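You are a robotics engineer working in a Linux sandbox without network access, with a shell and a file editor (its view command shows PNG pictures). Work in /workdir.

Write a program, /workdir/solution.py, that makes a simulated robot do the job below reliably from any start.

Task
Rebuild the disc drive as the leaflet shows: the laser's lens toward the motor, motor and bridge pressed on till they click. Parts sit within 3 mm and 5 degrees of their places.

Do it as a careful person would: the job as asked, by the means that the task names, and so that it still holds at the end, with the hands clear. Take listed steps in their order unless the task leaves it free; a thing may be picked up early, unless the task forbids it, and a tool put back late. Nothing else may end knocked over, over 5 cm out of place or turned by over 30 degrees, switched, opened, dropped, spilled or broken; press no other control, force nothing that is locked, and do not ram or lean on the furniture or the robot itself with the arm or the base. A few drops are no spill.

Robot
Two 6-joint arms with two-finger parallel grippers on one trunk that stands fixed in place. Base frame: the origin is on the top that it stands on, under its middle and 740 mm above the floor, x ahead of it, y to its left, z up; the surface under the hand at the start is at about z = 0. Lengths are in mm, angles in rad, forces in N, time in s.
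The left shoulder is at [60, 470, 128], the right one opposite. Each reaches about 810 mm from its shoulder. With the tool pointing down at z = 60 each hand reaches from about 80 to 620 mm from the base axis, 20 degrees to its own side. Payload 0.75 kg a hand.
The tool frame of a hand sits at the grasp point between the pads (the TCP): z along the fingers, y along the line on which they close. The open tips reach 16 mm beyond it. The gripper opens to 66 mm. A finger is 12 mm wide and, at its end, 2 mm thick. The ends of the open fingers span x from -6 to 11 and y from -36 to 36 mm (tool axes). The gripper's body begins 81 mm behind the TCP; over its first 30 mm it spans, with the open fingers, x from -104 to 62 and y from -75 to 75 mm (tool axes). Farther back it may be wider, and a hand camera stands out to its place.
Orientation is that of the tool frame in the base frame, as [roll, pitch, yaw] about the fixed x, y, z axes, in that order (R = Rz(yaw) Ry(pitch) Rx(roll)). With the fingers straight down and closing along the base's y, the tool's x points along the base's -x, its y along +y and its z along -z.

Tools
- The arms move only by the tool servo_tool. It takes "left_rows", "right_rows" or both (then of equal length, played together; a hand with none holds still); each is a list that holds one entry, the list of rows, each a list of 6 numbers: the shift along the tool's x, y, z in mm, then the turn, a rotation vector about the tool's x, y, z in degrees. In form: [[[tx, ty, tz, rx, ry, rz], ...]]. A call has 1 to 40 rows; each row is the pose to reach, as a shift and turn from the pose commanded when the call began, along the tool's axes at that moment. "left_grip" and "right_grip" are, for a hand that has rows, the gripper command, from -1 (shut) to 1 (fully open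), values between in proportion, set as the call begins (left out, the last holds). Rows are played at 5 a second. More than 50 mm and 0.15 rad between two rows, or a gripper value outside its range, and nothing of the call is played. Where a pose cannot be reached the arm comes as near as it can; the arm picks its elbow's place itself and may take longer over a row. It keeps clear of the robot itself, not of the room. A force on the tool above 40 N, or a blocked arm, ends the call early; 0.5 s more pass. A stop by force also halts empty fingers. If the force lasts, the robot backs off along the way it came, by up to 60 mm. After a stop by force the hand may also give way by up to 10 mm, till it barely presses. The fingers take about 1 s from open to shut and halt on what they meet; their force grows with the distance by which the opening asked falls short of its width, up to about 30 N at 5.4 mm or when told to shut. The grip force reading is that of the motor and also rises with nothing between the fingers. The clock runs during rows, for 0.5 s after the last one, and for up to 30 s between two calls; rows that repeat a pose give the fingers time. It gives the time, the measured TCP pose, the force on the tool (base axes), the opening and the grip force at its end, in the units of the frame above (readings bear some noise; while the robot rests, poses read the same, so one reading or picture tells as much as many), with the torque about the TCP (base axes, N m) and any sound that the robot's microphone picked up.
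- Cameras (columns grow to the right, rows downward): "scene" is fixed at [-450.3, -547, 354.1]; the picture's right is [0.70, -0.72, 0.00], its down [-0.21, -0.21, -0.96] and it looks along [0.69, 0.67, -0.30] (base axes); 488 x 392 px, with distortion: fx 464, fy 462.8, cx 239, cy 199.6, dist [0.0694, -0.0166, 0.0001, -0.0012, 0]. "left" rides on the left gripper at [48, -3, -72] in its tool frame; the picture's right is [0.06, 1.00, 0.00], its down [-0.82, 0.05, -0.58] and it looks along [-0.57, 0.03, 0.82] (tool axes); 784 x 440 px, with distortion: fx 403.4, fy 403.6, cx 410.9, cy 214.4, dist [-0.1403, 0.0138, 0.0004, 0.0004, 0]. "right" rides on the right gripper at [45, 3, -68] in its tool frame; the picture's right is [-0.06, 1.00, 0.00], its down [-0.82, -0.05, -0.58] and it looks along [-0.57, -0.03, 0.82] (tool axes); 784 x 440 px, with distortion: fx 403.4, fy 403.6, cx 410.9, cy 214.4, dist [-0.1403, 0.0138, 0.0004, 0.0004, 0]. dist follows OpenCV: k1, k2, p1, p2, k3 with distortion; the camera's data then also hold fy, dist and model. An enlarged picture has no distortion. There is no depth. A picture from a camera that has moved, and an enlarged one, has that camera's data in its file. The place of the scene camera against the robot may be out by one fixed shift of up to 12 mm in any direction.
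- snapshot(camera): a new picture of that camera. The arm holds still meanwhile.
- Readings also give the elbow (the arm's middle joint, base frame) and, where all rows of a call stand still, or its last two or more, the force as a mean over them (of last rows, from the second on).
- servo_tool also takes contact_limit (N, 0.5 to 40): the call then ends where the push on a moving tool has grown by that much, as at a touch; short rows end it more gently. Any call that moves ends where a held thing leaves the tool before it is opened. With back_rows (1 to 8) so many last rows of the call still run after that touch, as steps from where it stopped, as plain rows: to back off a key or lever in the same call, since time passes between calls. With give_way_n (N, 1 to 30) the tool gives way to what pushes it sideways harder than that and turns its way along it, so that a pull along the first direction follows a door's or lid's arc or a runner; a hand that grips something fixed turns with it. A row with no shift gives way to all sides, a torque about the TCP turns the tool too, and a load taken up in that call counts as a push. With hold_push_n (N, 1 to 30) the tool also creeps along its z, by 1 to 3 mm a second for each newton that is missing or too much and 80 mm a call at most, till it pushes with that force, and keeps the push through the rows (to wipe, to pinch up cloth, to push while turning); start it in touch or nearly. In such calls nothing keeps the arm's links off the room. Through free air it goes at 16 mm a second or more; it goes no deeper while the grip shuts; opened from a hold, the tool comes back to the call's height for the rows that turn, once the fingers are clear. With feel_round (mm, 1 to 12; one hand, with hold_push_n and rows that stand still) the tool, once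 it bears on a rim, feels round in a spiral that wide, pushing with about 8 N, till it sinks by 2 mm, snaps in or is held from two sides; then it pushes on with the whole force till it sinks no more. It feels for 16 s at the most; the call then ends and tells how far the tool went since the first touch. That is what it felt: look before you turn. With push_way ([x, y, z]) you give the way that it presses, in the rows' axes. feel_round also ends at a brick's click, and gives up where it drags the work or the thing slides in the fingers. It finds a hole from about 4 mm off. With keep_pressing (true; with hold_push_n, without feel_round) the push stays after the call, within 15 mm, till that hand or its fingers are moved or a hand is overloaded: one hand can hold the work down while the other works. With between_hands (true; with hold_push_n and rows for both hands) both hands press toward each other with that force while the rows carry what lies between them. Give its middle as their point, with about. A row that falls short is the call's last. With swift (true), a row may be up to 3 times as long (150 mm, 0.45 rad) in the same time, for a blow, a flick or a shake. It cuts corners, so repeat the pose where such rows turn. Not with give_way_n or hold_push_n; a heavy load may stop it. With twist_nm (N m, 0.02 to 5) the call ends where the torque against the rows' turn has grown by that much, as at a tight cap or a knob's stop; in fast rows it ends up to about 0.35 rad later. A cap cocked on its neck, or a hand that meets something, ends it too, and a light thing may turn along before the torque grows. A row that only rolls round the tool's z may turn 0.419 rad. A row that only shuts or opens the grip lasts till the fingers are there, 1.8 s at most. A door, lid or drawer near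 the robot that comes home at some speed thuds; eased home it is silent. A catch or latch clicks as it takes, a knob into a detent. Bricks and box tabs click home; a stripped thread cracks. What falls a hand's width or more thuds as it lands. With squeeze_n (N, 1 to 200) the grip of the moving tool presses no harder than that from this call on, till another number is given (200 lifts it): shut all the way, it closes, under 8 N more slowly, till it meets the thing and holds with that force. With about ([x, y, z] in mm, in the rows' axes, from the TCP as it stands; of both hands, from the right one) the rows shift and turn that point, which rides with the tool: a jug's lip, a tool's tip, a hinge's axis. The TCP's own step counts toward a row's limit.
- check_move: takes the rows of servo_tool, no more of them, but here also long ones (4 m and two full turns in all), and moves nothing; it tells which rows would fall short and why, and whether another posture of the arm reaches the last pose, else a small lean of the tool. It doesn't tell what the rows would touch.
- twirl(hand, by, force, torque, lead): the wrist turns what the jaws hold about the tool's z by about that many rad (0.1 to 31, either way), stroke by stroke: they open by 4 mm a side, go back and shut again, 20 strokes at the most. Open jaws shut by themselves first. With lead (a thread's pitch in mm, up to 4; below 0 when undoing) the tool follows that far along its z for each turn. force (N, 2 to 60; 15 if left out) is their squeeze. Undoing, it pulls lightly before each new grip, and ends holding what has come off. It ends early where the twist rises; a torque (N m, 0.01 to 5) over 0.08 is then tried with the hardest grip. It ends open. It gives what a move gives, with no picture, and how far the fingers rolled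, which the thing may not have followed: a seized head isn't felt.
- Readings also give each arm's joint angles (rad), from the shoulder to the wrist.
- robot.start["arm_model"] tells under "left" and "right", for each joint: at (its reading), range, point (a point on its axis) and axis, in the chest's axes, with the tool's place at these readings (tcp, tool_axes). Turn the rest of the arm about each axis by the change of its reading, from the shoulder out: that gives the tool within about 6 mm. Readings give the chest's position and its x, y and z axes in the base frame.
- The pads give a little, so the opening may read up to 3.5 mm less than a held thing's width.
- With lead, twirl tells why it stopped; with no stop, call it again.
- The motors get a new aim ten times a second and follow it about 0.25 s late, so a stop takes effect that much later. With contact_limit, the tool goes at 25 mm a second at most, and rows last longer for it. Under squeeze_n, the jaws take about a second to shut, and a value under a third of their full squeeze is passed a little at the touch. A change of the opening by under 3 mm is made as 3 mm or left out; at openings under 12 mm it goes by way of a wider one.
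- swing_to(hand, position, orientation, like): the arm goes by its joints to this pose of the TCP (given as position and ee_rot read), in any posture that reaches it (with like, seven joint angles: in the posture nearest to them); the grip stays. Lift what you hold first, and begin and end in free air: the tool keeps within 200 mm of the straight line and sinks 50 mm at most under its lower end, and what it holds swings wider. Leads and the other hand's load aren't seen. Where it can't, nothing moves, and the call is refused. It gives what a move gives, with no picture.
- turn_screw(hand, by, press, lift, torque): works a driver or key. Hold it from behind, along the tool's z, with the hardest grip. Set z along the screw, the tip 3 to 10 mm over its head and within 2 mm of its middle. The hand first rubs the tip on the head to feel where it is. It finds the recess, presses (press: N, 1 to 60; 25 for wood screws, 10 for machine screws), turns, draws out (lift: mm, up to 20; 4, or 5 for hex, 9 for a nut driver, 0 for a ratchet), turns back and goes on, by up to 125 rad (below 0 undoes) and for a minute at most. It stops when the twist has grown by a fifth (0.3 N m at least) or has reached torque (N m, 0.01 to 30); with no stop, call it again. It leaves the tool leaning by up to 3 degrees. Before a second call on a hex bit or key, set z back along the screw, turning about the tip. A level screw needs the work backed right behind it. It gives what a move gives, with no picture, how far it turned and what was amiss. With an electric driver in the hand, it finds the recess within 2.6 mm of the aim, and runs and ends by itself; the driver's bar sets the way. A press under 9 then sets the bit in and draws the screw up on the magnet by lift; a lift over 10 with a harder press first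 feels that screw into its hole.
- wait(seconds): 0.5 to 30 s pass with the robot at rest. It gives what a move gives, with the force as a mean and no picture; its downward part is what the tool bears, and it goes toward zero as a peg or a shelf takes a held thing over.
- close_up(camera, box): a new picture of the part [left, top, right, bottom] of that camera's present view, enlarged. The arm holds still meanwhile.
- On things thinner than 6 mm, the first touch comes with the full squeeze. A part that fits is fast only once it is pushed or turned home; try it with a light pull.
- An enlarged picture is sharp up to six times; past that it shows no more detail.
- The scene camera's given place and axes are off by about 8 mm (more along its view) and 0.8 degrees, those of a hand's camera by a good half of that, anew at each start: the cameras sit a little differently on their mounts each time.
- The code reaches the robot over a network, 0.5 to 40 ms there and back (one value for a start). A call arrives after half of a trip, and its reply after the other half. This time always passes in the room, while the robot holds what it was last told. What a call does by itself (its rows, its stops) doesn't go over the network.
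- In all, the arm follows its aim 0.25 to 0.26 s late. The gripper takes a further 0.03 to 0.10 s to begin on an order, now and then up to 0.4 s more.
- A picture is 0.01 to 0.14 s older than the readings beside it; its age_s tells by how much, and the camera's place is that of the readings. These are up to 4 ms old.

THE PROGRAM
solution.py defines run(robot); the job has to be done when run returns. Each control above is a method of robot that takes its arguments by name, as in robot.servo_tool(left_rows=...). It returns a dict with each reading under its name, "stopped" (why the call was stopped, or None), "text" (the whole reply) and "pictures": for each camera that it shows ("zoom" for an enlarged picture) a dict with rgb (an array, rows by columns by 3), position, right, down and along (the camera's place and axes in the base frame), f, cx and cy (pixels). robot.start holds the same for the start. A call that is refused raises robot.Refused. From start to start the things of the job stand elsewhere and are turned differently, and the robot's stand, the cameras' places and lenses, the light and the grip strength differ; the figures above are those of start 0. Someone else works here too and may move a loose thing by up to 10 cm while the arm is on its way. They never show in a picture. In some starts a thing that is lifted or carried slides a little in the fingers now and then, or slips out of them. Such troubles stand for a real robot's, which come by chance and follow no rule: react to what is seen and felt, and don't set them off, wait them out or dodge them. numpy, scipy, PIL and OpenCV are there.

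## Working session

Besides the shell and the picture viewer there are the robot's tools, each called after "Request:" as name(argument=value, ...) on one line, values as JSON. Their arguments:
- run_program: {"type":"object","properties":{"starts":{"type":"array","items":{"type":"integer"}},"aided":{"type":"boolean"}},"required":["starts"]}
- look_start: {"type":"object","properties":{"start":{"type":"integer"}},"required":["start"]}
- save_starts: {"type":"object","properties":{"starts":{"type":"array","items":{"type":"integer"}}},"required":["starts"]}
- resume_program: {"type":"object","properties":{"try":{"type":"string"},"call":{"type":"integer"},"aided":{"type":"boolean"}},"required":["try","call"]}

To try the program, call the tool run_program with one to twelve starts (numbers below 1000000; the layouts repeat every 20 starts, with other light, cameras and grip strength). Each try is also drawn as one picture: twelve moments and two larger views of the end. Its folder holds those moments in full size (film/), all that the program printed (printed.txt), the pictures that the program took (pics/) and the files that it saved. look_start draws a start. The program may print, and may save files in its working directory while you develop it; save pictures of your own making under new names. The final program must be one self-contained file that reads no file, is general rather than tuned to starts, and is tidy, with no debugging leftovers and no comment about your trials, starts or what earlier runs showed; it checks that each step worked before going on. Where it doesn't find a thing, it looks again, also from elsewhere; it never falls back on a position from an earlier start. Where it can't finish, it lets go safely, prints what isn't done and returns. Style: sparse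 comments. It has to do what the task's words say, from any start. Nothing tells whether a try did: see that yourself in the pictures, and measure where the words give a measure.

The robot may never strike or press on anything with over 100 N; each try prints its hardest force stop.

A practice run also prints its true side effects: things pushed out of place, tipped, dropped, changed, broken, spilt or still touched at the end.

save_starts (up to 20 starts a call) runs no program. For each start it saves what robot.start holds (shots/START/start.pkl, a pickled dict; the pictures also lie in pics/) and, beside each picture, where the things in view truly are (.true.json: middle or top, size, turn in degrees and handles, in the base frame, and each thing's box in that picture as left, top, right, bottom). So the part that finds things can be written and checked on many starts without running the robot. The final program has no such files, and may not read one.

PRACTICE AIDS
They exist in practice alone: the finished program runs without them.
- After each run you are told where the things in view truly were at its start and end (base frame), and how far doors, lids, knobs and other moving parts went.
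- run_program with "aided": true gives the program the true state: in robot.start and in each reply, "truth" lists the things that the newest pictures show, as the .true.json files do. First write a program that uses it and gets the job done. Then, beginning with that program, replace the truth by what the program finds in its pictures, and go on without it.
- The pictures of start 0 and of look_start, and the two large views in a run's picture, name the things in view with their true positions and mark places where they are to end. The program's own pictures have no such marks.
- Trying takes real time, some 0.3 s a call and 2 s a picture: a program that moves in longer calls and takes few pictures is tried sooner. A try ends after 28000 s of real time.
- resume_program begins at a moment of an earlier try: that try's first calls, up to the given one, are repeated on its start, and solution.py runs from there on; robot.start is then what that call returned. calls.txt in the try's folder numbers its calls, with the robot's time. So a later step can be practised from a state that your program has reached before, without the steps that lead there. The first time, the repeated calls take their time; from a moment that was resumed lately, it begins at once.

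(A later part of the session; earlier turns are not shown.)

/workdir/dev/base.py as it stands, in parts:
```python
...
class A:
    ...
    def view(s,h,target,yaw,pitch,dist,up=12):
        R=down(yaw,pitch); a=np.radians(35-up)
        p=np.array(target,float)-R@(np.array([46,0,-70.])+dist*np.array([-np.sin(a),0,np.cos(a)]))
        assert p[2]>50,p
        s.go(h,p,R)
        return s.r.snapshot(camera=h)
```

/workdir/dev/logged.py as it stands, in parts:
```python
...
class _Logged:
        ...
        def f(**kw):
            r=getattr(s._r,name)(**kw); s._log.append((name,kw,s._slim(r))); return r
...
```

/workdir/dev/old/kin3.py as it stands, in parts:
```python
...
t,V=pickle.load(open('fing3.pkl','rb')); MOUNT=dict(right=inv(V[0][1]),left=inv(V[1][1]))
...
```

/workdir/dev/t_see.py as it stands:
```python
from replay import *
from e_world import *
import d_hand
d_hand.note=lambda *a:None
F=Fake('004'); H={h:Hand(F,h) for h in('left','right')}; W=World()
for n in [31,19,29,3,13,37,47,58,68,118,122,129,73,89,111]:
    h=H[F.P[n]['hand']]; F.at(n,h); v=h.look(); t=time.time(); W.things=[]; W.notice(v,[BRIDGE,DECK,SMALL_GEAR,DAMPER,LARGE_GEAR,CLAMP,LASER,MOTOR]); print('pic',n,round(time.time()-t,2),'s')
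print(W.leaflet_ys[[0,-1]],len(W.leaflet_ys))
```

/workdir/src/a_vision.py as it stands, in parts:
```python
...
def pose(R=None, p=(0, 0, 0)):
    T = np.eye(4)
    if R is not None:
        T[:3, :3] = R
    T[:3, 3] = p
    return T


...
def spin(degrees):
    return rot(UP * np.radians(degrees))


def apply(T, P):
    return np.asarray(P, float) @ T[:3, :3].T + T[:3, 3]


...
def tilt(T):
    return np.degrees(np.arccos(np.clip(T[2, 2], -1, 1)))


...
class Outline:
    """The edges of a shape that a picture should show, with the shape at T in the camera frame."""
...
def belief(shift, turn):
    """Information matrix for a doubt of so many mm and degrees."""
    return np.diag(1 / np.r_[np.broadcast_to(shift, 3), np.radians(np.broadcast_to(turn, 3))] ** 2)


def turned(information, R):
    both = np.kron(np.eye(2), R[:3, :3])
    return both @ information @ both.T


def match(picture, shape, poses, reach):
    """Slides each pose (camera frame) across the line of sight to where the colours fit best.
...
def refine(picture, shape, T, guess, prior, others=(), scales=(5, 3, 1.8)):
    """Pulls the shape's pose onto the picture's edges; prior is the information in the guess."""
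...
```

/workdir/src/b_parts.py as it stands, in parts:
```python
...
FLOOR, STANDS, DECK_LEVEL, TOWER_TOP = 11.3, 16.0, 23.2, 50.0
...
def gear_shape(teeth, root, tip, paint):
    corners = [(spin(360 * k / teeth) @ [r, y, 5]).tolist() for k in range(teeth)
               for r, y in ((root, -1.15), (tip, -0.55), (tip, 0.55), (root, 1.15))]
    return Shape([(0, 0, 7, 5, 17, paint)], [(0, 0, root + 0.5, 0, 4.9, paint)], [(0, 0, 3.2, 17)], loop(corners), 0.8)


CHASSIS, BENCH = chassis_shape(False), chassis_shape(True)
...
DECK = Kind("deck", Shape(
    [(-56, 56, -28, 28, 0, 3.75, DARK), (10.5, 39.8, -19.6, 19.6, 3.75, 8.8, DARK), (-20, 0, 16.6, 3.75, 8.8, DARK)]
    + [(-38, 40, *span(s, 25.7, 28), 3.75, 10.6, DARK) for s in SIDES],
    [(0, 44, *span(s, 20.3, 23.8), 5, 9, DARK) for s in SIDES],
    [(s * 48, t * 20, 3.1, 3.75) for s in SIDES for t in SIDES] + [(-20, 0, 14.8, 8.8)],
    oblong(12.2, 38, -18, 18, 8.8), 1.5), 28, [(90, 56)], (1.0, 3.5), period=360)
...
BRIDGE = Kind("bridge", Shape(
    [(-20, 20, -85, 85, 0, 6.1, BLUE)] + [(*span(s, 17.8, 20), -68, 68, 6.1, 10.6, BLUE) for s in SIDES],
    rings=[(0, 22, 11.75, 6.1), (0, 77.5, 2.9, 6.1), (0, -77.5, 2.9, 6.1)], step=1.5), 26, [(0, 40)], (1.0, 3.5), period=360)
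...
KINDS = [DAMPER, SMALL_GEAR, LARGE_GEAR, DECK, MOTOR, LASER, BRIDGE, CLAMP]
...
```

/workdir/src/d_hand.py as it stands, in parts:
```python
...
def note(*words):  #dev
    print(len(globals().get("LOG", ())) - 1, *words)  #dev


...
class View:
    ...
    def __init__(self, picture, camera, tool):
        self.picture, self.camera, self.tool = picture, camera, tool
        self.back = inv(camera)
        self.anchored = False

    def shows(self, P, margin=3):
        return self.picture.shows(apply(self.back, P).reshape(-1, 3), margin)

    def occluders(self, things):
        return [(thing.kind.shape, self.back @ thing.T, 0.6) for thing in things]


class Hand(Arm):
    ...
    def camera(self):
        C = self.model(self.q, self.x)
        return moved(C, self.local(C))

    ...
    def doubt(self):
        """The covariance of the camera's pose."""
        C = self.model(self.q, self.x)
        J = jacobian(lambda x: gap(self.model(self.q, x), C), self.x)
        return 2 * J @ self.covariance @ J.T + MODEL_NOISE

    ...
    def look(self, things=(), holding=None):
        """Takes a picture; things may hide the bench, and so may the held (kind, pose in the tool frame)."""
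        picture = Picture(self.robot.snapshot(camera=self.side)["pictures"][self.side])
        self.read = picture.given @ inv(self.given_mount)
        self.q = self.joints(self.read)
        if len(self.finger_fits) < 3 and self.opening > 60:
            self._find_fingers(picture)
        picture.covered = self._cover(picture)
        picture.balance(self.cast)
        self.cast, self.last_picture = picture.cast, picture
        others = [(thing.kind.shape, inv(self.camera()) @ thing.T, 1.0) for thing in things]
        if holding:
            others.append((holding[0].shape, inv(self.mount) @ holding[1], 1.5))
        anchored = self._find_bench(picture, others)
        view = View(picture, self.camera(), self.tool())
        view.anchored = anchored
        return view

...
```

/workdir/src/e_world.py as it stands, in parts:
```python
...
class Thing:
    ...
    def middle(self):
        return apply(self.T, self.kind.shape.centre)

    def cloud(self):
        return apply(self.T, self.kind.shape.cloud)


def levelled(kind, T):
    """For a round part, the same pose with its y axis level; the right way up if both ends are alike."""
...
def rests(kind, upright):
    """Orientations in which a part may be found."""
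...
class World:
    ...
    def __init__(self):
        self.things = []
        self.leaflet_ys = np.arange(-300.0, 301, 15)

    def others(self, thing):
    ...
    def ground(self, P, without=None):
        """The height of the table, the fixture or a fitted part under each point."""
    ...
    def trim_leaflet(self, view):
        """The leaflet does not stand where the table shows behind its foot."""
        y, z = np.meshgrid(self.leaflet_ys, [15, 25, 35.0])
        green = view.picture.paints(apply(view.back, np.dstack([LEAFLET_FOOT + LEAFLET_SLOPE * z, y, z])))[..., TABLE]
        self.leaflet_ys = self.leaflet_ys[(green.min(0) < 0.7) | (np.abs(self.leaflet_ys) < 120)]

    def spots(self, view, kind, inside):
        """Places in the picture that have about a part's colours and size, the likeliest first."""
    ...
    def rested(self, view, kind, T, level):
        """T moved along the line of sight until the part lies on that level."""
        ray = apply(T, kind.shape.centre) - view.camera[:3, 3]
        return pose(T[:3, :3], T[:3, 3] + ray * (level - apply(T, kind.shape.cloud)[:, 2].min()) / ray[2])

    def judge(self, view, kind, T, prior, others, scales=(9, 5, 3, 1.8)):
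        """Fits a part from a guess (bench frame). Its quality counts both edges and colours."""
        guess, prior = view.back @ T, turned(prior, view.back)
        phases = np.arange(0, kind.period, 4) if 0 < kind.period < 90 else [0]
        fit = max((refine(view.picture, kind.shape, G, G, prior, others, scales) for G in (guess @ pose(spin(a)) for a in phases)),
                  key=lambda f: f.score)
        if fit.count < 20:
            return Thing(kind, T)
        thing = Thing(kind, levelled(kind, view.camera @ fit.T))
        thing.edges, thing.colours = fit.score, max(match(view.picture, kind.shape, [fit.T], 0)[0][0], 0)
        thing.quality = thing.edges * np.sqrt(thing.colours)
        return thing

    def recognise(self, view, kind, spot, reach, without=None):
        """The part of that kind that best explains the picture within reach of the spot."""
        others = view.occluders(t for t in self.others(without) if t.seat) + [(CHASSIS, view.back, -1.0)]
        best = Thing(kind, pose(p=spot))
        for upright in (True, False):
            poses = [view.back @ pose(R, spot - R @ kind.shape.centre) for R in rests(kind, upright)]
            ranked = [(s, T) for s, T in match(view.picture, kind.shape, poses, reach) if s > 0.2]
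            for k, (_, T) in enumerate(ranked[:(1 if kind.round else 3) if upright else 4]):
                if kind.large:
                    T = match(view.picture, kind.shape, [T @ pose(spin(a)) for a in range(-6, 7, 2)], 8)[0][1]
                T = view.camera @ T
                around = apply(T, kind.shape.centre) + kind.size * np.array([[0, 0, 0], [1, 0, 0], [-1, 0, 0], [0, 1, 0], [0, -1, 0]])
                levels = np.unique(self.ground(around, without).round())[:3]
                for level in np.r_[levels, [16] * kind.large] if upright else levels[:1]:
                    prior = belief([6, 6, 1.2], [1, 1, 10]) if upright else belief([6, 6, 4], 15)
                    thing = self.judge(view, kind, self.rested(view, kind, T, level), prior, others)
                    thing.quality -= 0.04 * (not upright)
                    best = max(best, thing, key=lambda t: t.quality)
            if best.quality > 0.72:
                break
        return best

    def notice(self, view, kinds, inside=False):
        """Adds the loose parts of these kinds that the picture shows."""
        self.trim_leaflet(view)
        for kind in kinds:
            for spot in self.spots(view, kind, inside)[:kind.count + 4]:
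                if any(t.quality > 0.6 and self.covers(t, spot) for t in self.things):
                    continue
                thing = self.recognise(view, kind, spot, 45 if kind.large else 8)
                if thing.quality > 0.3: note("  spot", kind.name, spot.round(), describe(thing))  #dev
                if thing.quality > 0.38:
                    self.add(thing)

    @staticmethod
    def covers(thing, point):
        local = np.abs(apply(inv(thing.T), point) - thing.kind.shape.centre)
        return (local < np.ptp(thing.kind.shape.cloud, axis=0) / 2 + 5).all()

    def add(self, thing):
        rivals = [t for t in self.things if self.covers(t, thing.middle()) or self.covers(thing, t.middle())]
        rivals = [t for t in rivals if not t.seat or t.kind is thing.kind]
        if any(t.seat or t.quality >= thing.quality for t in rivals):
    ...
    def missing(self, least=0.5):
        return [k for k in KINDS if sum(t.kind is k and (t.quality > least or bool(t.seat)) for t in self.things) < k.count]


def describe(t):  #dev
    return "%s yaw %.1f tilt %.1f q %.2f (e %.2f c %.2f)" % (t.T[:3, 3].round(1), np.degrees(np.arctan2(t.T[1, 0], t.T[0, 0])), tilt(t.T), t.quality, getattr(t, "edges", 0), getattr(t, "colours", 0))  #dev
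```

```bash
cd /workdir && python3 - <<'E'
import re
s=open('src/e_world.py').read()
a=s.index('    def judge('); b=s.index('    @staticmethod')
s=s[:a]+'''    def judge(self, view, kind, T, prior, others, scales=(9, 5, 3, 1.8)):
        """Fits a part from a guess (bench frame). Its quality counts both edges and colours."""
        guess, prior = view.back @ T, turned(prior, view.back)
        phases = np.arange(0, kind.period, 4) if 0 < kind.period < 90 else [0]
        fit = max((refine(view.picture, kind.shape, G, G, prior, others, scales) for G in (guess @ pose(spin(a)) for a in phases)),
                  key=lambda f: f.score)
        if fit.count < 20:
            return Thing(kind, T)
        thing = Thing(kind, levelled(kind, view.camera @ fit.T))
        thing.edges, thing.colours = fit.score, max(match(view.picture, kind.shape, [fit.T], 0)[0][0], 0)
        thing.quality = thing.edges * np.sqrt(thing.colours)
        return thing

    def hiders(self, view, without=None):
        return view.occluders(t for t in self.others(without) if t.seat) + [(CHASSIS, view.back, -1.0)]

    def recognise(self, view, kind, spot, reach, without=None, passes=(True, False)):
        """The part of that kind that best explains the picture within reach of the spot: upright, or else tipped."""
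        others = self.hiders(view, without)
        best = Thing(kind, pose(p=spot))
        for upright in passes:
            poses = [view.back @ pose(R, spot - R @ kind.shape.centre) for R in rests(kind, upright)]
            ranked = [(s, T) for s, T in match(view.picture, kind.shape, poses, reach) if s > 0.2]
            for k, (_, T) in enumerate(ranked[:(1 if kind.round else 3) if upright else 5]):
                if kind.large:
                    T = match(view.picture, kind.shape, [T @ pose(spin(a)) for a in range(-6, 7, 2)], 8)[0][1]
                T = view.camera @ T
                around = apply(T, kind.shape.centre) + kind.size * np.array([[0, 0, 0], [1, 0, 0], [-1, 0, 0], [0, 1, 0], [0, -1, 0]])
                levels = np.unique(self.ground(around, without).round())[:3]
                for level in np.unique(np.r_[levels, [STANDS] * kind.large]) if upright else levels[:1]:
                    prior = belief([6, 6, view.height_doubt + 0.7], [1, 1, 10]) if upright else belief([6, 6, 4], 15)
                    thing = self.judge(view, kind, self.rested(view, kind, T, level), prior, others)
                    thing.quality -= np.interp(tilt(thing.T), [6, 12, 90, 180], [0, 0.04, 0.08, 0.2])
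                    best = max(best, thing, key=lambda t: t.quality)
            if best.quality > 0.7:
                break
        return best

    def review(self, view, without=None):
        """Forgets the loose parts that are plainly no longer where they were."""
        for thing in self.others(without):
            if thing.seat or not view.shows(thing.cloud()[::5], 10).all() or np.linalg.norm(thing.middle() - view.camera[:3, 3]) > 400:
                continue
            outline, bare = (Outline(view.picture, thing.kind.shape, view.back @ thing.T, hiders) for hiders in (
                view.occluders(self.others(thing)) + [(CHASSIS, view.back, 0.0)], ()))
            if len(outline.P) > 0.8 * len(bare.P) and match(view.picture, thing.kind.shape, [view.back @ thing.T], 10)[0][0] < 0.15:
                note("gone", thing.kind.name, describe(thing))  #dev
                self.things.remove(thing)

    def notice(self, view, inside=False):
        """Adds the missing parts that the picture shows."""
        self.trim_leaflet(view)
        for upright in (True, False):
            for kind in self.missing():
                for spot in self.spots(view, kind, inside)[:kind.count + (4 if upright else 2)]:
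                    if any(t.quality > (0.55 if upright else 0.45) and self.covers(t, spot) for t in self.things):
                        continue
                    if any(k is kind and np.linalg.norm(spot - p) < 15 for k, p in self.duds):
                        continue
                    thing = self.recognise(view, kind, spot, 45 if kind.large else 8, passes=[upright])
                    if thing.quality > 0.3: note("  spot", kind.name, spot.round(), describe(thing))  #dev
                    if thing.quality > 0.38:
                        self.add(thing)

'''+s[b:]
s=s.replace('''        self.things = []
''','''        self.things = []
        self.duds = []
''')
s=s.replace("[BRIDGE,DECK","[BRIDGE,DECK")
s=s.replace("return [k for k in KINDS if sum","return [k for k in sorted(KINDS, key=lambda k: not k.large) if sum")
open('src/e_world.py','w').write(s)

s=open('src/d_hand.py').read()
s=s.replace('''        self.anchored = False

''','''        self.anchored, self.height_doubt = False, 3.0

''')
s=s.replace('''        view.anchored = anchored
''','''        view.anchored, view.height_doubt = anchored, min(np.sqrt(self.doubt()[2, 2]), 4.0)
''')
open('src/d_hand.py','w').write(s)
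s=open('src/b_parts.py').read()
s=s.replace("[(0, 0, 3.2, 17)], loop","[(0, 0, 2.45, 16.3)], loop")
open('src/b_parts.py','w').write(s)
E
sed -i 's/W.notice(v,\[.*\]); print/W.notice(v); print/' dev/t_see.py && cd dev && python3 t_see.py 2>&1 | cut -c1-150
```

```text
-1   spot damper [ 159. -221.   16.] [ 168.6 -234.5   -0.7] yaw -3.9 tilt 0.7 q 0.38 (e 0.48 c 0.62)
-1   spot damper [-194. -219.   16.] [-203.6 -237.3   -1.1] yaw 12.3 tilt 1.7 q 0.71 (e 0.83 c 0.74)
-1   spot small gear [  26. -326.   18.] [  33.9 -356.8   -0.7] yaw 12.1 tilt 0.6 q 0.64 (e 0.70 c 0.84)
-1   spot large gear [  11. -144.   18.] [  17.3 -150.3    7.8] yaw -0.8 tilt 0.6 q 0.63 (e 0.76 c 0.68)
-1   spot motor [  21. -275.   19.] [  20.  -271.8    5.9] yaw -6.4 tilt 0.4 q 0.75 (e 0.84 c 0.79)
-1   spot damper [ 159. -221.   16.] [ 160.4 -232.2    7.3] yaw -164.5 tilt 89.2 q 0.54 (e 0.74 c 0.70)
-1   spot damper [-194. -219.   16.] [-203.6 -237.    -0.9] yaw 169.2 tilt 2.7 q 0.72 (e 0.83 c 0.74)
-1   spot laser block [-221. -340.   18.] [-221.2 -364.    11.9] yaw -95.5 tilt 151.6 q 0.30 (e 0.78 c 0.35)
pic 31 2.29 s
-1   spot deck [-80. 230.  15.] [-50.9 233.5  15. ] yaw -0.1 tilt 0.5 q 0.47 (e 0.60 c 0.60)
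-1   spot deck [-20. 217.  15.] [-50.8 233.1  15.2] yaw -0.2 tilt 0.5 q 0.47 (e 0.60 c 0.60)
-1   spot large gear [-107.  168.   18.] [-110.8  176.2    7.5] yaw 8.5 tilt 1.0 q 0.31 (e 0.45 c 0.48)
-1   spot laser block [-105.  172.   18.] [-105.5  172.7    8.1] yaw 54.0 tilt 1.2 q 0.32 (e 0.53 c 0.36)
-1   spot disc clamp [-103.  166.   20.] [-107.5  174.7    6.9] yaw 2.4 tilt 1.8 q 0.54 (e 0.71 c 0.57)
pic 19 2.34 s
-1   spot deck [-70. 242.  15.] [-50.8 227.2  17.9] yaw -0.9 tilt 1.8 q 0.34 (e 0.44 c 0.58)
-1   spot damper [-110. -282.   16.] [-110.  -285.7    7.2] yaw 10.9 tilt 1.6 q 0.73 (e 0.82 c 0.78)
-1   spot damper [ -40. -207.   16.] [ -37.6 -210.6    7.1] yaw 7.7 tilt 1.8 q 0.70 (e 0.81 c 0.76)
-1   spot small gear [  26. -331.   18.] [  31.9 -341.8    5.5] yaw 16.3 tilt 0.5 q 0.63 (e 0.70 c 0.82)
-1   spot large gear [   8. -138.   18.] [  15.4 -147.9   11.8] yaw -0.9 tilt 0.8 q 0.49 (e 0.78 c 0.40)
-1   spot motor [  20. -269.   19.] [  19.9 -268.4    6.8] yaw 1.9 tilt 0.1 q 0.71 (e 0.79 c 0.82)
-1   spot deck [-70. 242.  15.] [-50.2 228.4  16.6] yaw 1.8 tilt 3.5 q 0.41 (e 0.52 c 0.61)
pic 29 2.56 s
-1   spot damper [-110. -281.   16.] [-110.1 -285.3    7.5] yaw 10.7 tilt 1.5 q 0.71 (e 0.82 c 0.76)
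-1   spot damper [ -37. -207.   16.] [ -38.1 -210.5    7.1] yaw -9.8 tilt 1.4 q 0.70 (e 0.80 c 0.78)
-1   spot small gear [  29. -331.   18.] [  30.8 -341.4    5.8] yaw -4.0 tilt 0.8 q 0.69 (e 0.74 c 0.87)
-1   spot motor [  19. -268.   19.] [  19.7 -269.2    6.2] yaw -1.5 tilt 0.5 q 0.75 (e 0.82 c 0.83)
-1   spot large gear [177.  62.  18.] [168.6  70.4  11.7] yaw 4.1 tilt 47.9 q 0.30 (e 0.64 c 0.31)
pic 3 2.79 s
-1   spot deck [-17. 217.  15.] [-48.5 226.7  15.4] yaw -6.3 tilt 0.3 q 0.32 (e 0.42 c 0.57)
-1   spot bridge [ 87. 215.  15.] [ 85.8 221.5  14.6] yaw -0.2 tilt 0.5 q 0.61 (e 0.76 c 0.64)
-1   spot large gear [-106.  169.   18.] [-109.2  173.6    8.8] yaw 4.6 tilt 0.8 q 0.31 (e 0.43 c 0.54)
-1   spot disc clamp [-103.  165.   20.] [-106.8  173.3    7.1] yaw -0.2 tilt 1.7 q 0.57 (e 0.73 c 0.61)
-1   spot deck [-77. 230.  15.] [-47.6 222.6  20.2] yaw -0.4 tilt 2.5 q 0.36 (e 0.48 c 0.57)
-1   spot deck [-17. 217.  15.] [-49.4 227.2  14.3] yaw 1.3 tilt 6.0 q 0.34 (e 0.44 c 0.61)
pic 13 3.82 s
-1   spot damper [ 159. -227.   16.] [ 168.5 -229.7   -1.1] yaw 4.3 tilt 2.7 q 0.35 (e 0.49 c 0.51)
-1   spot small gear [  26. -328.   18.] [  30.8 -337.6    8.7] yaw 18.3 tilt 1.4 q 0.70 (e 0.77 c 0.83)
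-1   spot large gear [  14. -150.   18.] [  16.7 -149.3    9.9] yaw 11.0 tilt 0.6 q 0.69 (e 0.79 c 0.76)
-1   spot motor [  18. -264.   19.] [  19.9 -267.7    7.1] yaw 0.7 tilt 0.3 q 0.73 (e 0.80 c 0.83)
-1   spot damper [ 159. -227.   16.] [ 163.3 -232.8    5.3] yaw -169.5 tilt 89.8 q 0.68 (e 0.87 c 0.77)
pic 37 1.1 s
-1   spot damper [ -40. -216.   16.] [ -38.2 -206.4    6.8] yaw -0.3 tilt 1.2 q 0.65 (e 0.93 c 0.50)
-1   spot small gear [  30. -336.   18.] [  29.7 -337.1    8.7] yaw -3.8 tilt 0.1 q 0.68 (e 0.81 c 0.70)
-1   spot large gear [   8. -162.   18.] [  16.6 -149.4    9. ] yaw -1.2 tilt 1.1 q 0.59 (e 0.73 c 0.65)
-1   spot motor [  18. -269.   19.] [  19.6 -264.5    7.1] yaw 2.9 tilt 0.2 q 0.72 (e 0.78 c 0.86)
-1   spot laser block [ 102. -324.   18.] [  96.9 -324.2    7.5] yaw 116.4 tilt 0.8 q 0.56 (e 0.72 c 0.61)
-1   spot damper [ 153. -234.   16.] [ 169.1 -228.5    1.1] yaw -79.4 tilt 32.5 q 0.34 (e 0.68 c 0.33)
pic 47 1.05 s
-1   spot laser block [  99. -325.   18.] [  95.9 -325.4    8. ] yaw 116.0 tilt 0.8 q 0.73 (e 0.82 c 0.79)
pic 58 0.69 s
-1   spot damper [ -41. -213.   16.] [ -37.2 -208.5    7.2] yaw -0.1 tilt 0.7 q 0.78 (e 0.85 c 0.84)
-1   spot small gear [  21. -334.   18.] [  30.2 -337.9    8.6] yaw 17.1 tilt 0.8 q 0.65 (e 0.79 c 0.67)
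-1   spot large gear [   6. -160.   18.] [  16.8 -150.1    8.9] yaw 10.8 tilt 0.7 q 0.66 (e 0.80 c 0.69)
-1   spot motor [  15. -270.   19.] [  21.5 -265.9    6.8] yaw -5.2 tilt 0.4 q 0.52 (e 0.57 c 0.81)
pic 68 1.01 s
-1   spot deck [-15. 237.  15.] [-48.  235.4  11. ] yaw 0.5 tilt 1.2 q 0.41 (e 0.52 c 0.62)
-1   spot deck [-68. 232.  15.] [-48.3 229.9  12.1] yaw 0.5 tilt 1.8 q 0.31 (e 0.40 c 0.61)
-1   spot damper [ -40. -204.   16.] [ -37.3 -210.5    6.6] yaw 5.9 tilt 1.9 q 0.66 (e 0.76 c 0.76)
-1   spot large gear [  13. -145.   18.] [  16.4 -148.2   10.1] yaw 11.1 tilt 1.0 q 0.61 (e 0.68 c 0.79)
-1   spot motor [  18. -263.   19.] [  21.  -269.9    4.8] yaw 6.3 tilt 0.4 q 0.67 (e 0.75 c 0.80)
-1   spot deck [-15. 237.  15.] [-49.1 228.2  12.6] yaw -1.8 tilt 4.7 q 0.33 (e 0.43 c 0.59)
-1   spot deck [-68. 232.  15.] [-49.7 222.3  20.6] yaw 5.9 tilt 10.4 q 0.31 (e 0.42 c 0.64)
pic 118 2.6 s
-1   spot damper [ 162. -221.   16.] [ 169.5 -235.4   -1.7] yaw 2.1 tilt 0.5 q 0.38 (e 0.47 c 0.66)
-1   spot damper [ -37. -204.   16.] [ -38.4 -212.6    6.2] yaw 14.4 tilt 1.7 q 0.71 (e 0.85 c 0.70)
-1   spot damper [-110. -281.   16.] [-111.4 -289.2    5.7] yaw 16.7 tilt 1.8 q 0.72 (e 0.86 c 0.69)
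-1   spot small gear [  29. -323.   18.] [  30.7 -342.3    6.4] yaw 11.9 tilt 1.4 q 0.58 (e 0.66 c 0.77)
-1   spot large gear [  15. -144.   18.] [  17.3 -149.2    8.8] yaw -0.4 tilt 1.1 q 0.56 (e 0.66 c 0.72)
-1   spot motor [  20. -273.   19.] [  19.2 -270.     6.4] yaw -4.5 tilt 0.0 q 0.71 (e 0.81 c 0.76)
-1   spot motor [-22. -99.  19.] [-21.8 -92.9   8.5] yaw -9.5 tilt 0.5 q 0.43 (e 0.71 c 0.37)
-1   spot laser block [ 101. -340.   18.] [  96.9 -330.3    6.7] yaw 117.0 tilt 3.3 q 0.41 (e 0.71 c 0.33)
-1   spot damper [ 162. -221.   16.] [ 164.  -235.7    4.3] yaw -156.7 tilt 83.2 q 0.59 (e 0.87 c 0.59)
-1   spot laser block [-153. -350.   18.] [-150.5 -353.1    7.8] yaw 17.9 tilt 29.2 q 0.37 (e 0.79 c 0.29)
pic 122 2.85 s
-1   spot bridge [ 90. 295.  15.] [ 84.7 227.   16.7] yaw 0.6 tilt 0.8 q 0.41 (e 0.46 c 0.83)
-1   spot bridge [ 90. 160.  15.] [ 89.6 231.9  10. ] yaw -0.1 tilt 1.4 q 0.44 (e 0.48 c 0.83)
-1   spot bridge [ 90. 295.  15.] [ 94.5 249.2   3.5] yaw 179.2 tilt 28.9 q 0.41 (e 0.55 c 0.70)
-1   spot bridge [ 90. 160.  15.] [ 84.9 220.8  16.1] yaw 0.1 tilt 1.6 q 0.50 (e 0.53 c 0.92)
-1   spot large gear [174.  26.  18.] [168.   18.9  11.3] yaw 3.2 tilt 39.5 q 0.31 (e 0.59 c 0.39)
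-1   spot disc clamp [164.  20.  20.] [173.4  19.2   3.6] yaw -179.8 tilt 43.1 q 0.35 (e 0.75 c 0.29)
pic 129 3.55 s
-1   spot deck [-15. 228.  15.] [-48.  230.7  16.6] yaw -0.1 tilt 0.3 q 0.37 (e 0.54 c 0.47)
-1   spot bridge [ 92. 285.  15.] [ 88.6 221.7  13.3] yaw 0.0 tilt 0.9 q 0.55 (e 0.60 c 0.85)
-1   spot deck [-15. 228.  15.] [-48.1 231.5  18.5] yaw 0.1 tilt 6.8 q 0.37 (e 0.54 c 0.46)
-1   spot deck [-60. 237.  15.] [-50.  230.7  16.6] yaw -0.1 tilt 0.4 q 0.50 (e 0.76 c 0.43)
pic 73 3.88 s
-1   spot deck [-60. 242.  15.] [-50.5 230.1  17. ] yaw -0.1 tilt 0.5 q 0.51 (e 0.64 c 0.65)
-1   spot bridge [ 92. 163.  15.] [ 85.2 219.9  16.8] yaw -0.1 tilt 0.5 q 0.47 (e 0.67 c 0.48)
pic 89 2.95 s
-1   spot bridge [ 97. 290.  15.] [101.4 235.1   7.5] yaw 0.4 tilt 3.1 q 0.51 (e 0.58 c 0.77)
-1   spot bridge [ 94. 155.  15.] [100.9 217.1   7.7] yaw 0.6 tilt 3.0 q 0.58 (e 0.64 c 0.82)
-1   spot disc clamp [-107.  167.   20.] [-104.8  169.4    8.9] yaw -1.7 tilt 1.5 q 0.66 (e 0.76 c 0.74)
-1   spot large gear [177. 194.  18.] [174.7 191.8   5.5] yaw 4.6 tilt 23.6 q 0.43 (e 0.67 c 0.51)
pic 111 3.54 s
[-210.  210.] 29
```

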